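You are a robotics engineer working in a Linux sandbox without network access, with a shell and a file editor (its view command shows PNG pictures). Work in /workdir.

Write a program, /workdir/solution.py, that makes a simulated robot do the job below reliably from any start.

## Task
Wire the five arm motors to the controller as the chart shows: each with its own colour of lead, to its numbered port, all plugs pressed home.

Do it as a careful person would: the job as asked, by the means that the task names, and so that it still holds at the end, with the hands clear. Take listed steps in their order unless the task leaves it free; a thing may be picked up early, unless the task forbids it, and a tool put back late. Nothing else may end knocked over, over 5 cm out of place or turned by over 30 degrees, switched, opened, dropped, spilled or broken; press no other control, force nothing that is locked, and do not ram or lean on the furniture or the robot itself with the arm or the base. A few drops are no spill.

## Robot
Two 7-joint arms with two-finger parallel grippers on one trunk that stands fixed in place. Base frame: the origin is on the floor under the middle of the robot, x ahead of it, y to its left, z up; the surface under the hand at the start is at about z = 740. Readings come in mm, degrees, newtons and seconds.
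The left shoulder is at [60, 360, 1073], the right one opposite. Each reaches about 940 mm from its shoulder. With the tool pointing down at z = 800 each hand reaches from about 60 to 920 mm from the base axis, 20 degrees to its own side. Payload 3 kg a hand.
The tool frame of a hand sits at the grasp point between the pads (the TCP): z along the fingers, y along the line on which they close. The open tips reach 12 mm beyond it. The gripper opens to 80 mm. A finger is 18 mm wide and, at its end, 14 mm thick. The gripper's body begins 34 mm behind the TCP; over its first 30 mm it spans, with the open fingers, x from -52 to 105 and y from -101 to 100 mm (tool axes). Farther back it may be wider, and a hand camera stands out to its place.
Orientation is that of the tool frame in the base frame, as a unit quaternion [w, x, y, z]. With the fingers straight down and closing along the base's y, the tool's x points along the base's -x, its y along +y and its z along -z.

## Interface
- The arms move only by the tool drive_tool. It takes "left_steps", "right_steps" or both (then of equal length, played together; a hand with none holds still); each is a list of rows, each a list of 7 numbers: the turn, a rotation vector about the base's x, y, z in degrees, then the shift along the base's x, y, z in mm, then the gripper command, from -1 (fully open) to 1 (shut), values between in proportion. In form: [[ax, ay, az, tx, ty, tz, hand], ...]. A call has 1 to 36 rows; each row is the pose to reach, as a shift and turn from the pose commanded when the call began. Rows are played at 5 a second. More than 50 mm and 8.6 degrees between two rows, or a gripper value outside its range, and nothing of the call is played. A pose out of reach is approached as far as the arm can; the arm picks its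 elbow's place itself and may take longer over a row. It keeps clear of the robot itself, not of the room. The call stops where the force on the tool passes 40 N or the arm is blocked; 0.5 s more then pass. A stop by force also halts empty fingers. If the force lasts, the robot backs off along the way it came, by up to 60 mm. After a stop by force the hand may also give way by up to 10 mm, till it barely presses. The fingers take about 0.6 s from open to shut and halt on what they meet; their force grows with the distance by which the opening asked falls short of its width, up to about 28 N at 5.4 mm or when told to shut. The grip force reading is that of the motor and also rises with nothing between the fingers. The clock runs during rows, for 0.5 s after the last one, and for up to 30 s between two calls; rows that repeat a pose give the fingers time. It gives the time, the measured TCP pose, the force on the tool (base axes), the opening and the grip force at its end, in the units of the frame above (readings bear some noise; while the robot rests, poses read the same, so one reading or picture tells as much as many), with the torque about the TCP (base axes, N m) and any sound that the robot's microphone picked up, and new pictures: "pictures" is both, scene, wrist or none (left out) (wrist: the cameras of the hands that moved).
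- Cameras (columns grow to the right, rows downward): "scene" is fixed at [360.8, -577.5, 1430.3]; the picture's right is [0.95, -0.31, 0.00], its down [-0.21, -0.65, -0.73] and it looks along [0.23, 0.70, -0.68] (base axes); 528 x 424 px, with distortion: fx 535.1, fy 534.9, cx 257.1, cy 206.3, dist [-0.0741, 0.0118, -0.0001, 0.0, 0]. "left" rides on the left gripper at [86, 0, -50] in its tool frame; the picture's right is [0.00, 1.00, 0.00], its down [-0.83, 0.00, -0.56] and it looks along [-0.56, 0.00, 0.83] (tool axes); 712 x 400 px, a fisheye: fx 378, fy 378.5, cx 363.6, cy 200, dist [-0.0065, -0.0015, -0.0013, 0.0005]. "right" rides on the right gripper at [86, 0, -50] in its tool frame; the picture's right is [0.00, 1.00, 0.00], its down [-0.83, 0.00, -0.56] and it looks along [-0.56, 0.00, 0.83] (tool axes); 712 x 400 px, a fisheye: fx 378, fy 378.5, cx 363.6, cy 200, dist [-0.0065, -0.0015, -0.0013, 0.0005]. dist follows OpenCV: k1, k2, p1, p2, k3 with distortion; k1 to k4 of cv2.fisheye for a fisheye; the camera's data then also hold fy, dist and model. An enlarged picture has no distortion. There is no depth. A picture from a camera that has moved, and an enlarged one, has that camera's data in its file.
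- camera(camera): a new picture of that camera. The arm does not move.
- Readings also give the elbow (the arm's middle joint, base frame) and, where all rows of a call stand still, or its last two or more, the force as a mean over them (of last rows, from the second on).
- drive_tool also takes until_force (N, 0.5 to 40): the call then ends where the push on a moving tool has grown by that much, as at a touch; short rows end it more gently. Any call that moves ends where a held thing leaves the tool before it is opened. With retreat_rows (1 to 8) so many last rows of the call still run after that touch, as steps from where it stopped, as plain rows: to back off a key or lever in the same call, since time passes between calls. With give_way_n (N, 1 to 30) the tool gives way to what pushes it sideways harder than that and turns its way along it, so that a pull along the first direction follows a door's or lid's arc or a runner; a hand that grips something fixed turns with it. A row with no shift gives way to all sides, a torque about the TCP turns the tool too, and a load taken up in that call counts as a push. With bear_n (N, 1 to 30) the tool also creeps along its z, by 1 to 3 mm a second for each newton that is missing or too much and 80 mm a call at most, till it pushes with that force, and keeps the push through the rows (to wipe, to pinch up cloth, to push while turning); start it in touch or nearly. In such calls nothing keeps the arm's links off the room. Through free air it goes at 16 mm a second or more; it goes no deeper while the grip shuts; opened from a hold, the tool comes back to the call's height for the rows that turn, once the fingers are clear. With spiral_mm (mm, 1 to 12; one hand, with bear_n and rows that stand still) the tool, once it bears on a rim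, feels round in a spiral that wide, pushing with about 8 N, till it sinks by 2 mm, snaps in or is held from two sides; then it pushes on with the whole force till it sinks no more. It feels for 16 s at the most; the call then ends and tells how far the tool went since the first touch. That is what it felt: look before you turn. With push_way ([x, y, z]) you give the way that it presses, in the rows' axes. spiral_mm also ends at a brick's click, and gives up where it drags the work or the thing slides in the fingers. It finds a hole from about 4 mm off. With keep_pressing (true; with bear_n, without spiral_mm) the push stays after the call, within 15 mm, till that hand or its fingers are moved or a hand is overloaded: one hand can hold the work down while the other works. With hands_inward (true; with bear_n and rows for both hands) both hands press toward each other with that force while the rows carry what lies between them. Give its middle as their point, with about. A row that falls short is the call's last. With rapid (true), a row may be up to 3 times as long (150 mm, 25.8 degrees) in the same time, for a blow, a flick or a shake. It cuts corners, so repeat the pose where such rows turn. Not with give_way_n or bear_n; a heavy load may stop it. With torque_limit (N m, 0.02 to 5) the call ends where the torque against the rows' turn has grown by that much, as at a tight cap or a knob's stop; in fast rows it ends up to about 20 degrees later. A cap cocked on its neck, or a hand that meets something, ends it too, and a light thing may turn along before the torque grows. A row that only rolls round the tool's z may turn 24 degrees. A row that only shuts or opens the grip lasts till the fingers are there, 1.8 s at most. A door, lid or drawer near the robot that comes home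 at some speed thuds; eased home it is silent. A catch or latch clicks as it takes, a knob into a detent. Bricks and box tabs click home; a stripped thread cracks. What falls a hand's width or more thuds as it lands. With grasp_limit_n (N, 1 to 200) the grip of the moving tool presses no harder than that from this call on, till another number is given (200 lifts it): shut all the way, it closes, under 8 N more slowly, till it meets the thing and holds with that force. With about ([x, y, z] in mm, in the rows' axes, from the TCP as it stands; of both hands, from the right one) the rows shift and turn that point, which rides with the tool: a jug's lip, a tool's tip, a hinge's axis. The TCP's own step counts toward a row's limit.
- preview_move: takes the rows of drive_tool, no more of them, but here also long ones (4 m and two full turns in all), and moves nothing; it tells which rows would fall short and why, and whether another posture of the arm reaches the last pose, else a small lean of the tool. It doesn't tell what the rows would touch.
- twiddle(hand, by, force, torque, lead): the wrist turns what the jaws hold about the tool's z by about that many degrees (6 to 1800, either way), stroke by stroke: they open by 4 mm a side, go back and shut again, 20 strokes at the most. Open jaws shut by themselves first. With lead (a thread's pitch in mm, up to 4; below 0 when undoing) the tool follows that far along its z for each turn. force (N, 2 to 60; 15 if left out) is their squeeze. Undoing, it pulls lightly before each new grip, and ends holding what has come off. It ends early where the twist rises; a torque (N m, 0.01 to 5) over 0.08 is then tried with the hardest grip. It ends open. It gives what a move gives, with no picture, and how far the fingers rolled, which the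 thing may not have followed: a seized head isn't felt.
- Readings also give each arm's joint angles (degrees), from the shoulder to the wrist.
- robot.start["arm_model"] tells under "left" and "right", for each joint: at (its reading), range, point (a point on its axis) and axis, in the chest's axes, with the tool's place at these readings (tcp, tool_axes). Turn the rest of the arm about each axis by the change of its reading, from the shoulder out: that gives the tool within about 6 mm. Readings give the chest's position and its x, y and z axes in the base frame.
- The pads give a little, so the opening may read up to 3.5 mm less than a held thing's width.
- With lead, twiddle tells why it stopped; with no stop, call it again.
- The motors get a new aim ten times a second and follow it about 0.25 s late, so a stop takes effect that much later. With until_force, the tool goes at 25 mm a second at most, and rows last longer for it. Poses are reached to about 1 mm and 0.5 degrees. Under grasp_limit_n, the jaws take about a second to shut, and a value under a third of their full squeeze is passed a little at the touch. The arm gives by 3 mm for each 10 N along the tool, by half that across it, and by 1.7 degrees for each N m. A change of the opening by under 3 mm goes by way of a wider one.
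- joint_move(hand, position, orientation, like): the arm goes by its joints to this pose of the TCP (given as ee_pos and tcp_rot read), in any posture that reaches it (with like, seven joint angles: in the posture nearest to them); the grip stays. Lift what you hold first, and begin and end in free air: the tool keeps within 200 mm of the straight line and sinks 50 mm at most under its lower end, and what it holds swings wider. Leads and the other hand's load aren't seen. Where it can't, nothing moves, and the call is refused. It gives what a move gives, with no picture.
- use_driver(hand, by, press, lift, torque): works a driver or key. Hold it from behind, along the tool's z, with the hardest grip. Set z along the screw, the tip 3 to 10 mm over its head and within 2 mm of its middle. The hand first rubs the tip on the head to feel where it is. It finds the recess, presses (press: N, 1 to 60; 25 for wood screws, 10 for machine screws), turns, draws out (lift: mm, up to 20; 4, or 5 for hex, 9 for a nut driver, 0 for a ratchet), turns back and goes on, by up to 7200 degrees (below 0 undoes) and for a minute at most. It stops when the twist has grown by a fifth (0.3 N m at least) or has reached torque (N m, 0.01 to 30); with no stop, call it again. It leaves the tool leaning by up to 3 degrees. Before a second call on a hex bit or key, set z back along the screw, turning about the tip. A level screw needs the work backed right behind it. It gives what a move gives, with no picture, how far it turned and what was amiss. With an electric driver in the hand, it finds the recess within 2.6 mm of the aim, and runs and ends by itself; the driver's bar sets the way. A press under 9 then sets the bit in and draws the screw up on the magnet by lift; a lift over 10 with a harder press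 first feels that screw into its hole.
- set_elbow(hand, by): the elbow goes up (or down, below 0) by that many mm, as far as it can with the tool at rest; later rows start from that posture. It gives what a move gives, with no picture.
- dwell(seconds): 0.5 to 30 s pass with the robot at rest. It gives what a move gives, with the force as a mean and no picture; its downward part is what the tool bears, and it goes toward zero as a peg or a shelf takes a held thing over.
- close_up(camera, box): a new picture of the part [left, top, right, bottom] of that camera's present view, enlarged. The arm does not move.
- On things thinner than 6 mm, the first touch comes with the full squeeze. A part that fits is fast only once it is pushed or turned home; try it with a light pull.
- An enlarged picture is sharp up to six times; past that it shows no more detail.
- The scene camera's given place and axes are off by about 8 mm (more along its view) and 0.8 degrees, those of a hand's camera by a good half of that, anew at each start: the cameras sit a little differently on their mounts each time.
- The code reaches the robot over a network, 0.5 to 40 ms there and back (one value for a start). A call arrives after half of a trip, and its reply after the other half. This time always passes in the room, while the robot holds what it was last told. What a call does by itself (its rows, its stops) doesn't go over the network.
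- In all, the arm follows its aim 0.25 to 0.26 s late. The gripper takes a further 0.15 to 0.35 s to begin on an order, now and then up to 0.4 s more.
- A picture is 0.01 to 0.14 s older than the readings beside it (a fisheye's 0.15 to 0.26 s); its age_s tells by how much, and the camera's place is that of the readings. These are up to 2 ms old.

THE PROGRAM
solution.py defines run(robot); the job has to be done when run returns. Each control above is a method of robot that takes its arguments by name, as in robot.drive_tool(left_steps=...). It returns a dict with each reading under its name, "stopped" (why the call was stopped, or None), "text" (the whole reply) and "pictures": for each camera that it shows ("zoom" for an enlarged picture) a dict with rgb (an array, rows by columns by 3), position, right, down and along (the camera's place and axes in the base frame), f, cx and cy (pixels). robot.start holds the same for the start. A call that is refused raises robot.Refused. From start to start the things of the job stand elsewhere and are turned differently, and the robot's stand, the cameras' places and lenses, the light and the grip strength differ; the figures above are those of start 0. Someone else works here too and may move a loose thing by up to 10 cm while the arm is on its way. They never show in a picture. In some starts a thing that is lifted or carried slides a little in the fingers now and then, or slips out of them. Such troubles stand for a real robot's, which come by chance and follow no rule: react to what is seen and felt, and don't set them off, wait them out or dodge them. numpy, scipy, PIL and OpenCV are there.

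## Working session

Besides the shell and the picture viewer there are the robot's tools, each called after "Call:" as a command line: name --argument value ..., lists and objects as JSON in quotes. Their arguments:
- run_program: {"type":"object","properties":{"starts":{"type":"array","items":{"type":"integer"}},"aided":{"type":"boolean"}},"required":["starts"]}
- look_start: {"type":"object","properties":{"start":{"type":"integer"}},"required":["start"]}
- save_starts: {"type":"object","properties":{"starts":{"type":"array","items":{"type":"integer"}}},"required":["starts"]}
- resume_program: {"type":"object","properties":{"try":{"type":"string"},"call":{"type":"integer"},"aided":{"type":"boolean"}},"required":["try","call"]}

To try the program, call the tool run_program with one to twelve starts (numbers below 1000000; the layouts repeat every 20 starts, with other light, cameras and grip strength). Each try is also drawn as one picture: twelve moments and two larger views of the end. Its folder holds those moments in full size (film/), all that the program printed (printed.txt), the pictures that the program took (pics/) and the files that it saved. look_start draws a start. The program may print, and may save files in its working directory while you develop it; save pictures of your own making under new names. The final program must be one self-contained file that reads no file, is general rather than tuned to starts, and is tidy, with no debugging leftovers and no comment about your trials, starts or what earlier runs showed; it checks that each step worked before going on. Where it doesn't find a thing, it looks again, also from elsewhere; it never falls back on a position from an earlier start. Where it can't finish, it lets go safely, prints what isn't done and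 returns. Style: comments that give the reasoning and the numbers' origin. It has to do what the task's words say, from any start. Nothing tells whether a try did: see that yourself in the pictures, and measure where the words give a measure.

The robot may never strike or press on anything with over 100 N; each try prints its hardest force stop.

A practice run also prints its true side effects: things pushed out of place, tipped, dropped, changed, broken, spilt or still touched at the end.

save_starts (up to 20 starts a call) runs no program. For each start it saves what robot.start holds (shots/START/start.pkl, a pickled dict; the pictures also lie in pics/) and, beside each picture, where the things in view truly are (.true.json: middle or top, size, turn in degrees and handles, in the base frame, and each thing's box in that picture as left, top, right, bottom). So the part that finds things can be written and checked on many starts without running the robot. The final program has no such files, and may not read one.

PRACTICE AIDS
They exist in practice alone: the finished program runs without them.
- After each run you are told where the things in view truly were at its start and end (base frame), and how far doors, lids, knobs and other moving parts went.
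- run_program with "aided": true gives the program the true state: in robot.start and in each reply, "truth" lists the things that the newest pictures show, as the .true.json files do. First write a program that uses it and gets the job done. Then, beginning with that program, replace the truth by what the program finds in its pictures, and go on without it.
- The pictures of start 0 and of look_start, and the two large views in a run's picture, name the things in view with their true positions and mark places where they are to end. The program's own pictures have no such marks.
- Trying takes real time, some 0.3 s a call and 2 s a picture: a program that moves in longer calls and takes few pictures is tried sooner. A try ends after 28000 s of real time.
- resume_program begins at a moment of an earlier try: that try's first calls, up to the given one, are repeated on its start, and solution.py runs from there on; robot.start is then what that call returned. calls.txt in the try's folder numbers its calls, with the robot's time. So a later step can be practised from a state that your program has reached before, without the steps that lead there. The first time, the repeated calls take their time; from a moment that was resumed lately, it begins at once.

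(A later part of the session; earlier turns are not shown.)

```bash
cd /workdir && ls && wc -l src/*.py dev/*.py && cat build.py && cat dev/hooks.py
```

```text
build.py
dev
m.png
m2.png
m_left0.png
m_left1.png
m_right0.png
m_right1.png
m_scene0.png
m_scene1.png
p.out
pics
runs
shots
solution.py
src
start0
   368 src/a_base.py
   176 src/b_plugs.py
   147 src/c_arms.py
   439 src/d_job.py
    91 dev/base.py
    65 dev/base2.py
    28 dev/body.py
    20 dev/draw.py
    29 dev/e1.py
    31 dev/e2.py
    19 dev/e3.py
    36 dev/e4.py
    39 dev/e5.py
    61 dev/e6.py
    78 dev/e7.py
     6 dev/ed.py
    94 dev/hooks.py
    22 dev/kin.py
    12 dev/m2.py
    11 dev/mont.py
     7 dev/p1.py
    14 dev/show.py
    24 dev/st1.py
    11 dev/t.py
    27 dev/t2.py
    24 dev/t3.py
    16 dev/t4.py
    11 dev/t5.py
    22 dev/t6.py
    20 dev/t7.py
     5 dev/t8.py
   150 dev/vis.py
    35 dev/x1.py
    21 dev/x2.py
  2159 total
"""build.py [final] [assist] [state=path] [stop=expr] [extra=file]"""
import sys, base64, re
args = dict(a.split('=', 1) if '=' in a else (a, 1) for a in sys.argv[1:])
text = ''.join(open('src/' + f).read() for f in ('a_base.py', 'b_plugs.py', 'c_arms.py', 'd_job.py'))
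if 'final' not in args:
    st = args.get('state')
    text += f"\nASSIST = {'assist' in args}\nSTOP = {args.get('stop')!r}\nCALL0 = {int(re.findall(r'state_([0-9]+)', st)[0]) if st else 0}\n"
    text += f"STATE = {base64.b64encode(open(st, 'rb').read()) if st else None!r}\n" + open('dev/hooks.py').read()
    if 'extra' in args: text += open(args['extra']).read()
compile(text, 'solution.py', 'exec')
open('solution.py', 'w').write(text)


# =================================================================== DEV HOOKS (not in the final file)
import pickle as _pk, base64 as _b64, time as _time, traceback as _tb
np.set_printoptions(precision=1, suppress=True, linewidth=200)
class _D: n = CALL0; truth = []; job = None; k = 0; t = 0; log = open('log.txt', 'w')
def _log(*a, show=False):
    print(*a, file=_D.log, flush=True)
    if show: print(*a)
def _descr(q): return 'None' if q is None else f"c {q([0,0,-8])} yaw {wrap(azimuth(q.R[:,1]),180):.0f} tilt {np.degrees(np.arccos(np.clip(-q.R[2, 2],-1,1))):.0f}"
class _Robot:
    def __init__(s, r): s.r = r; s.start = r.start; s.Refused = r.Refused
    def __getattr__(s, name):
        def call(**kw):
            _D.n += 1
            rep = getattr(s.r, name)(**kw)
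            if rep.get('pictures') and 'truth' in rep: _D.truth = rep['truth']
            if 'time_s' in rep:
                _D.t = rep['time_s']
                hs = [h for h in HANDS if h + '_steps' in kw]
                _log(f" #{_D.n} t{_D.t} n{len(kw[hs[0] + '_steps']) if hs else 0}", {k: v for k, v in kw.items() if 'steps' not in k} or '', *[f"{h[0]} {rep[h + '_ee_pos']} F{rep[h + '_ft_force']} w{rep[h + '_gripper_width']} q{np.round(rep[h + '_joint angles']).astype(int)}" for h in hs])
                extra = [l for l in rep['text'].split('\n') if not l.startswith(('time_s', 'left', 'right', 'chest', 'truth'))]
                if extra: _log(f'   NOTE #{_D.n}', extra, show=any(w not in ('heard: snap',) and 'as much as was asked' not in w and not w.startswith(('stops so far', 'hardest press')) for w in extra))
            return rep
        return call
def _keep(name, **kw):
    _D.k += 1; j = _D.job
    _pk.dump(dict(kw, truth=_D.truth, colour=j.colour, seats=j.arms.seats, board=j.board and (j.board.p, j.board.R), chart=j.chart and (j.chart.p, j.chart.R), seated=dict(j.seated),
                  tools={h: (j.arms.pose(h).p, j.arms.pose(h).R) for h in HANDS}, kind=dict(j.kind)), open(f'{_D.n:03d}_{name}_{j.colour}.pkl', 'wb'))
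def _hand(view): return min(HANDS, key=lambda h: np.linalg.norm(_D.job.arms.pose(h)([86, 0, -50]) - view.position))
def _true(colour, near):
    T = [t for t in _D.truth if t['name'] == colour + ' plug']
    return min(T, key=lambda t: np.linalg.norm(near - t['centre'])) if T else None
def _tt(t): return '' if t is None else f"| true {t['centre']} yaw {wrap(t['yaw'],180):.0f} tilt {t.get('tilt')}"
_hanging, _held, _lying, _calibrate, _find_socket = hanging_plug, held_plug, lying_plugs, calibrate, find_socket
def hanging_plug(view, colour, guess):
    sc, q = _hanging(view, colour, guess); t = _true(colour, guess.p)
    _keep('hang', picture=view.picture, hand=_hand(view), guess=(guess.p, guess.R), fit=q and (q.p, q.R), score=sc)
    _log(f'  hang #{_D.n} {sc:.2f} guess {guess([0,0,-8])}', _descr(q), _tt(t))
    if ASSIST and t and (sc < .45 or np.linalg.norm(q([0, 0, -8]) - t['centre']) > 8 or abs(wrap(azimuth(q.R[:, 1]) - t['yaw'], 180)) > 15):
        seeds = [Pose(t['centre'], turn(heading(a) * t.get('tilt', 0)) @ aim(t['yaw'] - 90, 90)).back(-8) for a in range(0, 360, 30)]
        sc, q = fit_plug(view, colour, seeds, [1, 1, 1, 5, 5, 3]); _log(f'  ASSISTED hang #{_D.n} {sc:.2f}', _descr(q), show=True); sc = 1
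    return sc, q
def held_plug(view, colour, tool, last):
    sc, q = _held(view, colour, tool, last); t = _true(colour, tool.p); rel = tool.inverse() @ q
    _keep('held', picture=view.picture, hand=_hand(view), last=(last.p, last.R), fit=(q.p, q.R), score=sc)
    _log(f'  held #{_D.n} {sc:.2f} moved {rel.p - last.p} {rotvec(rel.R @ last.R.T)}', _descr(q), _tt(t))
    if ASSIST and t and (sc < .35 or np.linalg.norm(q([0, 0, -8]) - t['centre']) > 3.5):
        _log(f'  ASSISTED held #{_D.n}', show=True); return 1, tool @ last
    return sc, q
def lying_plugs(view, colour, height, around, radius):
    F = _lying(view, colour, height, around, radius)
    _keep('lying', picture=view.picture, hand=_hand(view), around=around, radius=radius, height=height)
    _log(f'  lying #{_D.n}', [(round(float(s), 2), *q([0, 0, -8])[:2].round().astype(int).tolist(), int(azimuth(q.R[:, 2]))) for s, q in F], '| true', [(*t['centre'], t['yaw']) for t in _D.truth if t['name'] == colour + ' plug'])
    return F
def calibrate(board, pictures):
    _keep('calib', pictures=pictures); t0 = _time.process_time(); out = _calibrate(board, pictures)
    _log('  calibrated', out and (out[0].p, round(azimuth(out[0].R[:, 0]), 2), out[1]), f'from {board.p} in {_time.process_time() - t0:.1f}s', show=True); return out
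_read_chart = read_chart
def read_chart(views, chart):
    _keep('chart', pictures=[(_hand(v), v.picture) for v in views]); out = _read_chart(views, chart)
    _log('  chart', chart.p, out and ' '.join(m[:2] + c[0] + p for m, c, p in out), show=True); return out
def _plain(x):
    if isinstance(x, Pose): return ('POSE', x.p, x.R)
    if isinstance(x, dict): return {k: (np.zeros((400, 712, 0)) if k == 'rgb' else _plain(v)) for k, v in x.items()}
    if isinstance(x, (list, tuple)): return type(x)(_plain(v) for v in x)
    return x
def _rich(x):
    if isinstance(x, tuple) and len(x) == 3 and isinstance(x[0], str) and x[0] == 'POSE': return Pose(x[1], x[2])
    if isinstance(x, dict): return {k: _rich(v) for k, v in x.items()}
    if isinstance(x, (list, tuple)): return type(x)(_rich(v) for v in x)
    return x
_step, _init, _set_up = Job.step, Job.__init__, Job.set_up
def step(self, *a):
    _pk.dump(_plain(dict(job={k: v for k, v in vars(self).items() if k != 'arms'}, arms={k: v for k, v in vars(self.arms).items() if k != 'robot'}, rows=_D.rows)), open(f'state_{_D.n}.pkl', 'wb'))
    _log(f'STEP #{_D.n} t{_D.t} {self.colour}', self.kind, list(self.seated), _time.strftime('%T'))
    if STOP and eval(STOP, dict(job=self, n=_D.n, t=_D.t)): raise KeyboardInterrupt
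    return _step(self, *a)
def init(self, robot):
    _D.job = self
    if STATE:
        S = _rich(_pk.loads(_b64.b64decode(STATE))); robot.start = dict(S['arms']['reading'], pictures={h: S['arms']['first'][h][1] for h in HANDS}); _init(self, robot)
        vars(self).update(S['job']); vars(self.arms).update(S['arms']); _D.rows = S['rows']
    else: _init(self, robot)
def set_up(self):
    if not STATE: _D.rows = _set_up(self)
    return _D.rows
Job.step, Job.__init__, Job.set_up = step, init, set_up
_run = run
def run(robot):
    t0 = _time.time()
    try: _run(_Robot(robot))
    except (Exception, KeyboardInterrupt): _log(_tb.format_exc()[-900:], show=True)
    _log(f'END #{_D.n} t{_D.t} real {_time.time() - t0:.0f}s cpu {_time.process_time():.0f}s', _D.job.seated, show=True)
```

```bash
cd /workdir && cat src/a_base.py
```

```text
"""Wire five arm motors to their controller, as the chart on the table shows.

A lead lies flat, but its plugs go into the sockets from above, so both plugs need a new grip.
For each lead the arm that will reach its port is the "port hand", the other the "motor hand":

1. The port hand lifts the lead by one plug, so that the other plug hangs nose down.
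2. The motor hand takes the hanging plug from the side and offers its rear to the port hand,
   which lets the first plug go and grips this one from behind.
3. The motor hand takes the plug that now hangs, slanting, so that it can set it from the front.
4. The port hand presses its plug into the port, then the motor hand its plug into the motor.

The next step always follows from what the hands are felt to hold, so a slip only sets the
sequence back. Lengths are in mm, angles in degrees. Sizes of things were measured in pictures.
"""
import itertools

import cv2
import numpy as np
from scipy.optimize import least_squares, linear_sum_assignment
from scipy.signal import fftconvolve
from scipy.spatial.transform import Rotation

HANDS = ('left', 'right')
SIDE = {'left': 1, 'right': -1}
OTHER = {'left': 'right', 'right': 'left'}
UP = np.array([0.0, 0.0, 1.0])
COLOURS = ('red', 'yellow', 'green', 'blue', 'white')
MOTORS = ('WAIST', 'SHOULDER', 'ELBOW', 'WRIST', 'GRIPPER')
PORTS = ('1', '2', '3', '4', '5')

# Board frame: origin in the rim of the middle motor's socket, x toward the controller, z up.
# Motors and ports both count from the left, 62 apart; the rims are 50 above the table.
SOCKETS = {name: np.array([x, 62.0 * (2 - row), 0.0])
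           for x, names in ((0, MOTORS), (109, PORTS)) for row, name in enumerate(names)}
BOARD_HEIGHT = 50
TABLE_Z = 740

# Plug frame: origin in the body's front face, z along the nose, y across the 17 mm width.
BODY, NOSE = 24.0, 7.7


class Trouble(Exception):
    """A step did not work; the job goes on from whatever the hands still hold."""


# ---------------------------------------------------------------------------------- geometry

def unit(v):
    return v / (np.linalg.norm(v, axis=-1, keepdims=True) + 1e-12)


def turn(vector):
    return Rotation.from_rotvec(vector, degrees=True).as_matrix()


def rotvec(R):
    return Rotation.from_matrix(R).as_rotvec(degrees=True)


def heading(angle):
    return np.array([np.cos(np.radians(angle)), np.sin(np.radians(angle)), 0.0])


def azimuth(v):
    return np.degrees(np.arctan2(v[1], v[0]))


def wrap(angle, period=360):
    return (angle + period / 2) % period - period / 2


def aim(angle, pitch):
    """Tool axes for fingers that point toward an azimuth and down by pitch, the camera below."""
    ahead, t = heading(angle), np.radians(pitch)
    x, z = -UP * np.cos(t) - ahead * np.sin(t), ahead * np.cos(t) - UP * np.sin(t)
    return np.column_stack([x, np.cross(z, x), z])


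def inward(hand):
    return -90 * SIDE[hand]


def grid(*axes):
    return np.stack(np.meshgrid(*axes, indexing='ij'), -1).astype(float)


class Pose:
    """A frame's origin p and axes R; calling it carries points out of that frame."""

    def __init__(self, p, R=np.eye(3)):
        self.p, self.R = np.array(p, float), R

    def __call__(self, points):
        return self.p + np.asarray(points) @ self.R.T

    def __matmul__(self, other):
        return Pose(self(other.p), self.R @ other.R)

    def __add__(self, shift):
        return Pose(self.p + shift, self.R)

    def inverse(self):
        return Pose(-self.p @ self.R, self.R.T)

    def back(self, distance):
        return self + -distance * self.R[:, 2]


def depth_in(points, low, high):
    """How far points lie inside a box; below zero outside it."""
    return np.minimum(points - low, np.subtract(high, points)).min(-1)


# ---------------------------------------------------------------------------------- pictures

class View:
    """A picture with its camera. seat: the mount's error (shift, turn) in the camera's axes."""

    def __init__(self, picture, seat=np.zeros(6)):
        self.picture, self.rgb = picture, picture['rgb']
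        axes = np.array([picture[k] for k in ('right', 'down', 'along')], float).T
        self.position = picture['position'] + axes @ seat[:3]
        self.axes = axes @ turn(seat[3:])
        self.focal = np.array([picture['f'], picture.get('fy', picture['f'])])
        self.centre = np.array([picture['cx'], picture['cy']])

    def project(self, points):
        X = (points - self.position) @ self.axes
        r = np.hypot(X[..., 0], X[..., 1]) + 1e-9
        k = self.picture.get('dist', (0, 0))
        if self.picture.get('model') == 'fisheye':
            t = np.arctan2(r, X[..., 2])
            spread = t * np.polyval([k[3], k[2], k[1], k[0], 1], t * t)
        else:
            t = r / np.maximum(X[..., 2], 1e-3)
            spread = t * np.polyval([k[1], k[0], 1], np.minimum(t * t, 1))
        return self.centre + self.focal * X[..., :2] * (spread / r)[..., None]

    def ray(self, pixel):
        """The line of sight through a pixel of an enlarged (undistorted) picture."""
        return self.axes @ unit(np.r_[(pixel - self.centre) / self.focal, 1.0])

    def scale(self, point):
        """Pixels for each mm at that point."""
        return self.focal[0] / np.linalg.norm(point - self.position)

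    def sample(self, image, points):
        """The image's values where the points appear; NaN outside it."""
        uv = self.project(points).astype(np.float32)
        values = cv2.remap(image.astype(np.float32, copy=False), uv.reshape(-1, *uv.shape[-2:]),
                           None, cv2.INTER_LINEAR, borderValue=(np.nan,) * 4)
        return values.reshape(uv.shape[:-1] + image.shape[2:])


def tint(rgb, colour):
    """How much each pixel has a lead's colour, 0 to 1. Ratios keep shade from mattering."""
    r, g, b = np.moveaxis(rgb.astype(np.float32), -1, 0)
    total = r + g + b + 30
    # The second number is the excess that the lead's plastic shows. The other terms keep out
    # orange, bare wood and the mat's bluish green. White is what has no other colour.
    excess, full = {'red': (r - np.maximum(g, b) - 2 * np.abs(g - b), 0.3),
                    'yellow': (np.minimum(r, g) - b - 0.5 * np.abs(r - g) - 0.06 * total, 0.2),
                    'green': (g - np.maximum(r, b) - 0.7 * np.maximum(b - r, 0), 0.17),
                    'blue': (b - np.maximum(r, g) - 0.03 * total, 0.16),
                    'white': (total, 4)}[colour]
    return np.clip(excess / total / full, 0, 1)


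def correlate(image, pattern):
    return fftconvolve(image, pattern[::-1, ::-1].conj(), 'valid').real


def blobs(mask, least_width):
    """Areas and centres (column, row) of the mask's parts that are at least that many px wide."""
    disc = cv2.getStructuringElement(cv2.MORPH_ELLIPSE, (int(least_width) | 1,) * 2)
    solid = cv2.morphologyEx(mask.astype(np.uint8), cv2.MORPH_OPEN, disc)
    _, _, stats, centres = cv2.connectedComponentsWithStats(solid)
    return zip(stats[1:, cv2.CC_STAT_AREA], centres[1:])


# --------------------------------------------------------------------------- board and chart

MOTOR_ROW = ([-24, -145, -50], [18, 145, 0])
CONTROLLER = ([79, -148, -50], [133, 148, 0])


def search(points, rate, middle, span, steps):
    """The best rated upright pose for a pattern of points, and its rating.

    middle and span are x, y and yaw, steps the first grid's; finer grids follow round the best.
    """
    best, span, steps = (np.array(v, float) for v in (middle, span, steps))
    for _ in range(3):
        tried = best + grid(*map(np.arange, -span, span + 1e-6, steps)).reshape(-1, 3)
        turned = points @ turn(tried[:, 2:] * UP).transpose(0, 2, 1)
        score = np.nan_to_num(rate(turned + (tried * [1, 1, 0])[:, None]), nan=-1)
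        best, span, steps = tried[score.argmax()], 2 * steps, steps / 3
    return Pose(best * [1, 1, 0], turn(best[2] * UP)), score.max()


def find_board(views):
    """The board's pose to about 15 mm: two rows whose tops are dark in every view."""
    rows = 62 * np.arange(-2, 3)
    # Pairs of points inside and outside an edge, off the print: both rears and both ends.
    edges = [(grid([7], rows), grid([28], rows)), (grid([118], rows), grid([146], rows))]
    edges += [(grid([-4, 6, 104, 113, 122], [134 * end]), grid([-4, 6, 104, 113, 122], [160 * end]))
              for end in (-1, 1)]
    points = np.c_[np.concatenate([side.reshape(5, 2) for edge in edges for side in edge]),
                   np.full(40, TABLE_Z + BOARD_HEIGHT)]
    images = []
    for view in views:
        _, g, b = np.moveaxis(view.rgb + 10.0, -1, 0)
        light = np.log(np.clip(g, 55, 120)) + 2 * np.clip(1 - b / g, 0.05, 0.25)  # the mat counts as light
        images.append(cv2.GaussianBlur(light, (0, 0), 4))

    def rate(world):
        light = np.fmax.reduce([view.sample(image, world) for view, image in zip(views, images)])
        contrast = np.diff(light.reshape(-1, 4, 2, 5), axis=2)[:, :, 0]
        return contrast.mean((1, 2)) - 0.5 * contrast.std((1, 2))

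    place, score = search(points, rate, [600, 0, 0], [204, 300, 30], [12, 12, 6])
    if score < 0.2:
        raise Trouble('the board is not in sight')
    return place + (TABLE_Z + BOARD_HEIGHT) * UP


def find_socket(view, place, radius, sizes=(1,)):
    """The middle of a socket's bright rim (9.1 x 14.3, 0.85 wide) near a pose, or None."""
    pitch = 0.25
    n = int(radius / pitch)
    plane = grid(np.arange(-26 - n, 27 + n), np.arange(-37 - n, 38 + n), [0])[:, :, 0] * pitch
    flat = view.sample(view.rgb[..., 0], place(plane))
    if np.isnan(flat).mean() > 0.6:
        return None
    flat, scores = np.nan_to_num(flat).astype(float), []
    for size in sizes:
        outside = (np.abs(plane[n:-n, n:-n, :2]) / size - [4.55, 7.15]).max(-1)
        band = 1.0 * ((outside > -1) & (outside < 1.5))
        rim = np.clip(1.4 - np.abs(outside + 0.425) / 0.5, 0, 1)
        rim = band * (rim - np.average(rim, weights=band))
        spread = correlate(flat ** 2 + 1, band) - correlate(flat, band) ** 2 / band.sum()
        scores.append(correlate(flat, rim) / np.sqrt(spread * (rim ** 2).sum()))
    score = max(scores, key=np.max)
    i, j = np.unravel_index(score.argmax(), score.shape)
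    if score[i, j] < 0.65 or not (0 < i < 2 * n and 0 < j < 2 * n):
        return None
    peak = [(c - a) / (2 * (2 * b - a - c) + 1e-9)
            for a, b, c in (score[i - 1:i + 2, j], score[i, j - 1:j + 2])]
    return place([(i + peak[0] - n) * pitch, (j + peak[1] - n) * pitch, 0])


def calibrate(board, pictures):
    """The board's exact pose and both cameras' seats, from (hand, picture) pairs of the board.

    A seat error turns with the hand and the board does not, which tells the two apart.
    """
    def unpack(x):
        return (Pose(board.p + x[:3], turn(x[3] * UP) @ board.R),
                {'left': x[4:10], 'right': x[10:16]}, x[16:].reshape(-1, 3))

    def misses(x):
        place, seats, wobble = unpack(x)
        views = [View(picture, seats[hand]) for hand, picture in pictures]
        seen = [(view.project(place(rims[:, :3]) + shift) - rims[:, 3:]).ravel() / view.scale(place.p) / 0.12
                for view, shift, rims in zip(views, wobble, sightings)]
        # Rims are found to about 0.12, each picture's pose is off by about 0.4, and the table's
        # height is given.
        return np.concatenate(seen + [wobble.ravel() / 0.4, [x[2] / 0.4],
                                      x[4:16] / np.tile([8, 8, 8, 0.6, 0.6, 0.6], 2)])

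    x = np.zeros(16 + 3 * len(pictures))
    # At first a camera may sit 12 mm too high or low, which changes a rim's size by 6 %.
    for radius, sizes in ((26, (0.95, 1, 1.05)), (4, (1,))):
        place, seats, _ = unpack(x)
        sightings = []
        for hand, picture in pictures:
            view = View(picture, seats[hand])
            rims = [(socket, find_socket(view, place @ Pose(socket), radius, sizes))
                    for socket in SOCKETS.values()]
            sightings.append(np.reshape([[*socket, *view.project(rim)] for socket, rim in rims
                                         if rim is not None], (-1, 5)))
        if min(sum(len(rims) for (owner, _), rims in zip(pictures, sightings) if owner == hand)
               for hand in HANDS) < 8:
            raise Trouble('too few sockets are seen')
        for loss in ('soft_l1', 'cauchy'):
            x = least_squares(misses, x, loss=loss, f_scale=2, max_nfev=25).x
    return unpack(x)[:2]


# The chart is an A3 sheet that leans back by 28. Chart frame: origin under the middle of the
# sheet, x to the rear, y to the reader's left. ROWS are measured up the sheet.
SLOPE = np.array([np.sin(np.radians(28)), 0, np.cos(np.radians(28))])
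ROWS = 209 - 44.5 * np.arange(5)


def on_sheet(right, up):
    across, along = np.meshgrid(right, up)
    return along[..., None] * SLOPE - across[..., None] * np.array([0, 1, 0])


def find_chart(views, board):
    """The chart's pose, by its column of colour bars and of digits on even paper."""
    ink = on_sheet([-50, -30, -10, 80, 100, 121, 165], ROWS).reshape(-1, 3)
    paper = np.concatenate([on_sheet([-203, -64, 137, 195], ROWS).reshape(-1, 3),
                            on_sheet([-45, 35, 115], ROWS - 18).reshape(-1, 3),
                            on_sheet([-45, 115], ROWS + 18).reshape(-1, 3)])
    images = [cv2.GaussianBlur(np.log(view.rgb.min(-1) + 15.0), (0, 0), 1.5) for view in views]

    def rate(world):
        light = np.array([view.sample(image, world) for view, image in zip(views, images)])
        dark, even = np.split(np.nan_to_num(light, nan=4.0), [len(ink)], -1)
        return (even.mean(-1) - dark.mean(-1) - 0.5 * even.std(-1)).mean(0)

    table = (board.p[2] - BOARD_HEIGHT) * UP
    place, score = search(np.concatenate([ink, paper]) + table, rate,
                          [*board([270, 0, 0])[:2], 0], [140, 276, 30], [10, 12, 6])
    if score < 0.3:
        raise Trouble('the chart is not in sight')
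    return place + table


def glyphs(ink, shape):
    """The ink's bounding box at a standard size, ready to be correlated."""
    rows, columns = np.flatnonzero(ink.sum(1) > 1), np.flatnonzero(ink.sum(0) > 1)
    if min(len(rows), len(columns)) < 3:
        return np.zeros(shape[0] * shape[1])
    box = ink[rows[0]:rows[-1] + 1, columns[0]:columns[-1] + 1].astype(np.float32)
    box = cv2.GaussianBlur(cv2.resize(box, shape, interpolation=cv2.INTER_AREA), (0, 0), 1.2)
    return unit(box.ravel() - box.mean())


def likeness(cell, words, shape):
    """How well the print in a cell of the chart matches each of the words."""
    grey = np.nan_to_num(cell.mean(-1))
    seen = glyphs(grey < np.percentile(grey, [5, 90]).mean(), shape)
    # The chart's letters have no serifs, but its 1 has a foot.
    drawn = [cv2.putText(np.zeros((80, 400), np.uint8), word, (10, 62),
                         cv2.FONT_HERSHEY_COMPLEX if word == '1' else cv2.FONT_HERSHEY_SIMPLEX,
                         2, 1, 7) for word in words]
    return [seen @ glyphs(ink, shape) for ink in drawn]


def read_chart(views, chart):
    """[(motor, colour, port)]. Each value is used once, which settles doubtful ones."""
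    scores = np.zeros((3, 5, 5))
    for view, (row, up) in itertools.product(views, enumerate(ROWS)):
        def cell(left, right, half):
            sheet = on_sheet(np.arange(left, right, 0.5), up - np.arange(-half, half, 0.5))
            return view.sample(view.rgb, chart(sheet))
        bar = np.nan_to_num(cell(85, 120, 6))
        scores[0, row] += likeness(cell(-202, -63, 16), MOTORS, (80, 14))
        scores[1, row] += [tint(bar, colour).mean() for colour in COLOURS]
        scores[2, row] += likeness(cell(142, 190, 19), PORTS, (14, 20))
    picks = [linear_sum_assignment(score, maximize=True)[1] for score in scores]
    # Swapping any two rows' values must make the reading clearly worse.
    for score, pick in zip(scores / len(views), picks):
        chosen = score[:, pick]
        loss = chosen.diagonal() + chosen.diagonal()[:, None] - chosen - chosen.T
        if loss[~np.eye(5, dtype=bool)].min() < 0.1:
            raise Trouble('the chart cannot be read')
    return [(MOTORS[m], COLOURS[c], PORTS[p]) for m, c, p in zip(*picks)]


def chart_depth(points, chart):
    """How far points lie inside the chart's stand (420 wide, 193 deep, 265 high)."""
    local = chart.inverse()(points)
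    behind = local[..., 0] * SLOPE[2] - local[..., 2] * SLOPE[0]
    return np.minimum(behind, depth_in(local, [0, -210, -50], [193, 210, 265]))
```

```bash
cd /workdir && cat src/b_plugs.py
```

```text
# ------------------------------------------------------------------------------------- plugs

# Body, nose and the cable's black boot as rounded boxes: middle, half sizes, radius of the edges.
PARTS = (([0, 0, -BODY / 2], [6.35, 8.65, BODY / 2 + 0.15], 2.2),
         ([0, 0, NOSE / 2 - 2], [3.3, 5.6, NOSE / 2 + 2.1], 1.0),
         ([0, 0, -BODY - 3.5], [3.15, 3.15, 6.5], 3.15))
MIDDLE = [0, 0, -BODY / 2]


def plug_edges():
    """Places along all edges: the rounding's axis, its direction, both faces, radius, part."""
    rows = []
    for part, (middle, half, radius) in enumerate(PARTS):
        for a, b, c in ((0, 1, 2), (1, 2, 0), (2, 0, 1)):
            length = half[a] - radius - 0.5
            for sb, sc, t in itertools.product((-1, 1), (-1, 1), np.linspace(-1, 1, int(half[a]))):
                along, one, two = np.eye(3)[[a, b, c]] * [[1], [sb], [sc]]
                core = middle + along * t * length + one * (half[b] - radius) + two * (half[c] - radius)
                if length > 0 and (part != 1 or core[2] > 0.5):
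                    rows.append((core, along, one, two, radius, part))
    return [np.array(column) for column in zip(*rows)]


EDGES = plug_edges()


def plug_outline(eyes):
    """Edge points, their normals across the line of sight and their weights, for each eye."""
    core, along, one, two, radius, part = EDGES
    sight = core - eyes[:, None]
    faces = ((sight * one).sum(-1) < 0).astype(int) + ((sight * two).sum(-1) < 0)
    normal = unit(np.cross(along, sight))
    normal *= np.sign((normal * (one + two)).sum(-1) + 1e-9)[..., None]
    points = core + radius[:, None] * np.where((faces == 1)[..., None], normal, unit(one + two))
    # An edge with one face in view is an outline; with two it is a crease, which shows less.
    weight = ((faces == 1) + 0.3 * (faces == 2) * (part < 2)) * np.linalg.norm(
        np.cross(along, unit(sight)), axis=-1)
    for k, (middle, half, _) in enumerate(PARTS):
        ends = [(np.add(middle, np.multiply(half, end)) - points) / (eyes[:, None] - points + 1e-9)
                for end in (-1, 1)]
        weight *= (part == k) | (np.minimum(*ends).max(-1).clip(0) > np.maximum(*ends).min(-1))
    return points, normal, weight


def fit_plug(view, colour, seeds, slack, shows=None):
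    """(score, pose) of the plug whose edges match the picture best; the score is their share.

    Each seed is drawn to ever nearer edges. slack: how far it is expected to be off, along and
    about the plug's axes. shows: tells which points are not covered by fingers or a socket.
    """
    p0, R0 = np.array([seed.p for seed in seeds]), np.array([seed.R for seed in seeds])
    p, R = p0, R0
    image = np.dstack([np.log(view.rgb + np.float32(20)), 0.7 * tint(view.rgb, colour)])
    stiff = np.diag(1 / np.r_[slack[:3], np.radians(slack[3:])] ** 2)
    steps = np.linspace(-1, 1, 14)
    between = (steps[1:] + steps[:-1]) / 2
    for reach, rounds, kept in ((4.5, 2, 40), (3, 2, 20), (2, 2, 10), (1.4, 2, 6), (1, 2, 6), (0.7, 3, 1)):
        reach = max(reach, 3.5 / view.scale(p[0]))  # an edge is some 3 px wide
        blurred = cv2.GaussianBlur(image, (0, 0), max(0.5, 0.08 * reach * view.scale(p[0])))
        for _ in range(rounds):
            points, normal, weight = plug_outline(np.einsum('sji,sj->si', R, view.position - p))
            world, across = p[:, None] + points @ R.transpose(0, 2, 1), normal @ R.transpose(0, 2, 1)
            weight *= np.isfinite(view.sample(blurred, world)[..., 0])
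            if shows:
                weight *= shows(world)
            profile = view.sample(blurred, world[:, :, None] + across[:, :, None] * reach * steps[:, None])
            jump = np.nan_to_num(np.linalg.norm(np.diff(profile, axis=2), axis=-1))
            faint = 0.02 + 4 * np.percentile(jump, 25)  # less than this is shading or grain
            jump = np.maximum(jump - np.median(jump, axis=-1, keepdims=True), 0)
            best = (np.sqrt(jump) * np.exp(-between ** 2)).argmax(-1).clip(1, len(between) - 2)
            a, b, c = (np.take_along_axis(jump, best[..., None] + k, -1)[..., 0] for k in (-1, 0, 1))
            offset = reach * (between[best] + (steps[1] - steps[0]) * (c - a) / (a + b + c + 1e-6))
            clear = weight * (1 - 1 / (1 + ((a + b + c) / faint) ** 2))
            J = np.concatenate([normal, np.cross(points, normal)], -1)
            drift = np.c_[np.einsum('sji,sj->si', R, p - p0), np.radians(rotvec(R0.transpose(0, 2, 1) @ R))]
            miss = offset
            for width in (0.6, 0.3, 0.2):
                trust = clear / (1 + (miss / (width * reach)) ** 2) ** 2 / (0.7 * reach) ** 2
                JW = J.transpose(0, 2, 1) * trust[:, None]
                move = np.linalg.solve(JW @ J + stiff,
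                                       JW @ offset[..., None] - stiff @ drift[..., None])[..., 0]
                miss = offset - np.einsum('ski,si->sk', J, move)
            p, R = p + np.einsum('sij,sj->si', R, move[:, :3]), R @ turn(np.degrees(move[:, 3:]))
        score = (clear * np.exp(-(miss / (0.3 * reach)) ** 2)).sum(1) / (weight.sum(1) + 1)
        p, R, p0, R0 = (array[np.argsort(-score)[:kept]] for array in (p, R, p0, R0))
    return score.max(), Pose(p[0], R[0])


def hanging_plug(view, colour, guess):
    """(score, pose) of a plug that hangs somewhere in the view, about as the guess does.

    White plugs hardly differ from a wall, but their edges are sharp. So outlines of many
    attitudes and sizes are slid over the directions of the picture's edges, to seed the fit.
    """
    middle = guess(MIDDLE)
    shrink = 0.8 / view.scale(middle)  # to 1.25 mm a pixel
    image = cv2.GaussianBlur(np.log(view.rgb + np.float32(20)), (0, 0), 1.2)
    # As a squared complex number a gradient keeps its direction and loses its sign.
    field = ((cv2.Scharr(image, -1, 1, 0) + 1j * cv2.Scharr(image, -1, 0, 1)) ** 2).sum(2)
    field /= abs(field) + 12 * np.median(abs(field)) + 0.01
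    field = cv2.resize(np.dstack([field.real, field.imag]), None, None, shrink, shrink, cv2.INTER_AREA)
    field = cv2.GaussianBlur(field, (0, 0), 0.9) @ np.complex64([1, 1j])
    sight = middle - view.position
    level = unit(np.cross(sight, UP))
    seeds = []
    for far, yaw, sway, nod in itertools.product((0.78, 0.88, 1, 1.13, 1.27), (0, 45, 90, 135),
                                                 range(-36, 37, 12), (-18, 0, 18)):
        R = turn(sway * np.cross(level, UP) + nod * level) @ turn(yaw * UP) @ guess.R
        pose = Pose(view.position + far * sight, R).back(-BODY / 2)
        points, normal, weight = (part[0] for part in plug_outline(pose.inverse()([view.position])))
        at = view.project(pose(points))
        pattern = np.zeros((51, 51), np.complex64)
        column, row = np.rint((at - view.project(middle)) * shrink + 25).astype(int).clip(0, 50).T
        np.add.at(pattern, (row, column), (unit(view.project(pose(points + 0.1 * normal)) - at) @ [1, 1j]) ** 2 * weight)
        _, match, _, place = cv2.minMaxLoc(correlate(field, pattern))
        ray = view.ray(np.add(place, 25.5) / shrink)
        swing = turn(np.degrees(np.cross(unit(sight), ray)))
        seeds.append((match / np.sqrt(weight.sum()), Pose(view.position + far * np.linalg.norm(sight) * ray, swing @ R)))
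    seeds = [seed.back(-BODY / 2) for _, seed in sorted(seeds, key=lambda seed: -seed[0])[:100]]
    return fit_plug(view, colour, seeds, [12, 12, 12, 15, 15, 25])


def held_plug(view, colour, tool, last):
    """(score, pose) of a plug between the pads; it can only have slid or turned in their plane."""
    def shows(points):
        inside = tool.inverse()(points)  # the pads dent and hide the outline
        return (depth_in(inside, [-11, -99, -99], [11, 99, 13]) < 0) | (abs(inside[..., 1]) < 7)

    seeds = [tool @ Pose(last.p + [x, 0, z]) @ Pose([0, 0, 0], last.R) @ Pose(MIDDLE, turn([0, tilt, 0]))
             @ Pose(np.negative(MIDDLE))
             for x in (-4, 0, 4) for z in (-4, 0, 4) for tilt in (-15, 0, 15)]
    return fit_plug(view, colour, seeds, [6, 1, 6, 2, 15, 2], shows)


def body_colour(view, plug):
    """The mean colour of a plug's body."""
    return view.sample(view.rgb, plug(grid([-2, 2], [-3, 0, 3], [-16, -12, -8]))).mean((0, 1, 2))


def is_colour(rgb, colour):
    return max(COLOURS, key=lambda other: tint(rgb, other)) == colour


def lying_plugs(view, colour, surface):
    """[(score, pose)] of that colour's plugs whose middles lie on a 1 mm grid of points.

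    Laid on that surface, a body's blob is centred whatever the viewpoint. White is brighter than
    mat and wood in its weakest channel, at a level that depends on the exposure.
    """
    flat, levels = ((view.sample(view.rgb.min(-1), surface), (55, 72, 94, 122, 158, 205)) if colour == 'white'
                    else (view.sample(tint(view.rgb, colour), surface), (0.3, 0.55)))
    middles, found = [np.divide(flat.shape, 2)], []  # the grid is laid round the likeliest place
    for level in levels:
        for area, (j, i) in blobs(flat > level, 9):
            if 200 < area < 1300 and all(np.hypot(i - k, j - m) > 4 for k, m in middles):
                middles.append((i, j))
    for middle in (surface[int(i), int(j)] for i, j in middles if np.isfinite(flat[int(i), int(j)])):
        seeds = [Pose(middle, aim(angle, 0)).back(back - BODY / 2)
                 for angle in range(0, 360, 20) for back in (-2, 3, 8)]
        score, plug = fit_plug(view, colour, seeds, [0.5, 8, 8, 20, 2, 2])
        body = body_colour(view, plug @ Pose([-3, 0, 0]))
        boot = view.sample(view.rgb, plug(grid([-2], [-1.5, 0, 1.5], [-27, -29, -31]))).max(-1).min()
        # With colour and black boot, plugs score over 0.85 and patches of mat or wood about 0.55.
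        score += 0.3 * tint(body, colour) + 0.25 * min(np.log((body.max() + 10) / (boot + 10)), 1.5)
        if score > 0.8 and is_colour(body, colour):
            found.append((score, plug))
    return found


def is_home(view, colour, home):
    """Whether that colour's plug sits in a socket; one that is not latched stands 6 proud."""
    score, plug = fit_plug(view, colour, [home.back(proud) for proud in (0, 3.5, 7)], [1, 1, 4, 2, 2, 2],
                           lambda points: points[..., 2] > home.p[2] + 0.5)
    return score > 0.3 and plug.p[2] < home.p[2] + 3 and is_colour(body_colour(view, plug), colour)
```

```bash
cd /workdir && cat src/c_arms.py
```

```text
# -------------------------------------------------------------------------------------- arms

def reach_left(hand, pose):
    """How far the arm is from being stretched out at a pose; the lengths are the arm model's."""
    way = pose.back(207).p - [60, 360 * SIDE[hand], 1073]
    along = way @ pose.R[:, 2]
    # The last joint lets the hand point from 150 inward to 70 outward of the arm's direction.
    swing = wrap((azimuth(pose.R[:, 1]) - 90 - azimuth(way)) * SIDE[hand] + 40)
    return min(719 - np.hypot(along, np.linalg.norm(way - along * pose.R[:, 2]) - 88),
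               3 * (115 - abs(swing)))


def hand_points(opening):
    """Corners of the fingers, and of body, camera and wrist, in the tool's frame."""
    fingers = grid([-9, 9], np.outer([-1, 1], opening / 2 + np.array([0, 14])).ravel(), [12, -10])
    bulk = [grid([-32, 32], np.linspace(-100, 100, 9), [-34, -100]), grid([-52], [-35, 35], [-53, -89]),
            grid([83, 111], [-14, 14], [-56, -84]), grid([-50, 0, 50], [-50, 0, 50], [-140, -200])]
    return fingers.reshape(-1, 3), np.concatenate([part.reshape(-1, 3) for part in bulk])


class Arms:
    """Moves, grips, pictures and sounds of both arms."""

    def __init__(self, robot):
        self.robot, self.reading = robot, robot.start
        self.opening = dict.fromkeys(HANDS, 80)
        self.seats = dict.fromkeys(HANDS, np.zeros(6))
        self.first = {hand: (self.pose(hand), robot.start['pictures'][hand]) for hand in HANDS}
        self.sounds, self.shut = [], set()
        self.asked = {hand: self.pose(hand).p for hand in HANDS}

    def pose(self, hand):
        w, *xyz = self.reading[hand + '_tcp_rot']
        return Pose(self.reading[hand + '_ee_pos'], Rotation.from_quat([*xyz, w]).as_matrix())

    def width(self, hand):
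        return self.reading[hand + '_gripper_width']

    def drive(self, rows, **options):
        """Play each hand's rows (turn and shift). True if it ended at a touch that was asked for."""
        steps = {hand + '_steps': [[*map(float, row), 1 - self.opening[hand] / 40] for row in rows[hand]]
                 for hand in rows}
        widths = {hand: self.width(hand) for hand in self.shut}
        self.reading = self.robot.drive_tool(**steps, **options)
        for line in self.reading['text'].splitlines():
            if line.startswith('heard'):
                self.sounds += [sound for sound in ('snap', 'pop') if sound in line]
        stop = self.reading['stopped']
        for hand in rows:
            self.asked[hand] = (self.pose(hand).p if stop or 'bear_n' in options
                                else self.asked[hand] + rows[hand][-1][3:])
        if any(self.width(hand) < widths[hand] - 3 for hand in widths):
            raise Trouble('a plug slipped from the fingers')
        if stop and 'as much as was asked' not in stop and 'bear_n' not in options:
            raise Trouble(stop)
        return bool(stop)

    def go(self, *legs, step=45, rest=1, **options):
        """Move through legs, each {hand: pose}, by step mm a row; True if a touch ended it.

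        The joints stick within a millimetre or two of their aim, at random, so the start is
        taken half way between where the hand was sent and where it is.
        Yaw is interpolated within the wrist's range and never the short way across its stop.
        """
        def state(hand, pose):
            yaw, roll, pitch = Rotation.from_matrix(pose.R @ aim(0, 0).T).as_euler('ZXY', degrees=True)
            return np.r_[pose.p, wrap(yaw + 70 * SIDE[hand]), roll, pitch]

        def pose_of(hand, values):
            R = Rotation.from_euler('ZXY', values[3:] - [70 * SIDE[hand], 0, 0], degrees=True)
            return Pose(values[:3], R.as_matrix() @ aim(0, 0))

        hands = [hand for hand in HANDS if any(hand in leg for leg in legs)]
        for hand in hands:
            self.asked[hand] = (self.asked[hand] + self.pose(hand).p) / 2
        corners = [{hand: Pose(self.asked[hand], self.pose(hand).R) for hand in hands}]
        for leg in legs:
            corners.append({**corners[-1], **leg})
        states = np.array([[state(hand, corner[hand]) for hand in hands] for corner in corners])
        change = np.diff(states, axis=0)
        # A row may be 50 mm and 8.6 degrees long; the first and last two are eased.
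        times = np.r_[0, np.maximum(np.linalg.norm(change[..., :3], axis=-1) / step,
                                    np.linalg.norm(change[..., 3:], axis=-1) / 7).max(1).cumsum()]
        speeds = np.r_[0.25, 0.6, np.ones(int(times[-1])), 0.6, 0.25] if times[-1] > 1 else np.ones(1)
        ticks = times[-1] * np.r_[0, speeds.cumsum() / speeds.sum(), np.ones(rest)]
        paths = {hand: [pose_of(hand, values) for values in
                        np.transpose([np.interp(ticks, times, column) for column in states[:, k].T])]
                 for k, hand in enumerate(hands)}
        for k in range(0, len(ticks) - 1, 36):
            if self.drive({hand: [[*rotvec(pose.R @ path[k].R.T), *(pose.p - path[k].p)]
                                  for pose in path[k + 1:k + 37]] for hand, path in paths.items()},
                          **options):
                return True
        if not options and any(self.miss(hand, corners[-1][hand])[0] > 12 for hand in hands):
            raise Trouble('an arm fell short')
        return False

    def miss(self, hand, goal):
        pose = self.pose(hand)
        return np.linalg.norm(goal.p - pose.p), np.linalg.norm(rotvec(goal.R @ pose.R.T))

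    def settle(self, hand, goal, within):
        """Go to a pose in free air and correct until it reads right."""
        for _ in range(6):
            shift, angle = self.miss(hand, goal)
            if shift < within and angle < within + 0.3:
                break
            self.go({hand: goal}, step=15, rest=0)

    def creep(self, hand, goal):
        """The last stretch of a way. A touch just short of the goal will do, an earlier one not."""
        if not self.go({hand: goal}, step=5, rest=0, until_force=7):
            self.settle(hand, goal, 1.3)
        elif self.miss(hand, goal)[0] > 5:
            raise Trouble('the hand touched something')

    def jaws(self, hand, opening):
        """Set the opening (0 grips) and return the width that the fingers come to."""
        self.opening[hand] = opening
        self.shut.discard(hand)
        self.drive({hand: np.zeros((1, 6))})
        if not opening:
            self.shut.add(hand)
        return self.width(hand)

    def untwist(self, hand):
        """To dodge the other arm, an arm may wind its upper arm round; this brings the elbow back."""
        joints = list(self.reading[hand + '_joint angles'])
        if abs(joints[2]) > 50:
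            joints[:3] = joints[0] + joints[2], 0, 0
            self.reading = self.robot.joint_move(hand=hand, position=self.reading[hand + '_ee_pos'],
                                                 orientation=self.reading[hand + '_tcp_rot'], like=joints)

    def look(self, hand):
        return View(self.robot.camera(camera=hand)['pictures'][hand], self.seats[hand])

    def zoom(self, hand, point, radius):
        """An enlarged view round a point. The camera rides on the hand, so any picture aims it."""
        tool, picture = self.first[hand]
        view, point = View(picture, self.seats[hand]), (tool @ self.pose(hand).inverse())(point)
        size = np.array(view.rgb.shape[1::-1])
        half = min(radius * view.scale(point), size[1] / 2)
        centre = view.project(point).clip(half, size - half)
        reply = self.robot.close_up(camera=hand, box=[int(v) for v in (*centre - half, *centre + half)])
        return View(reply['pictures']['zoom'], self.seats[hand])
```

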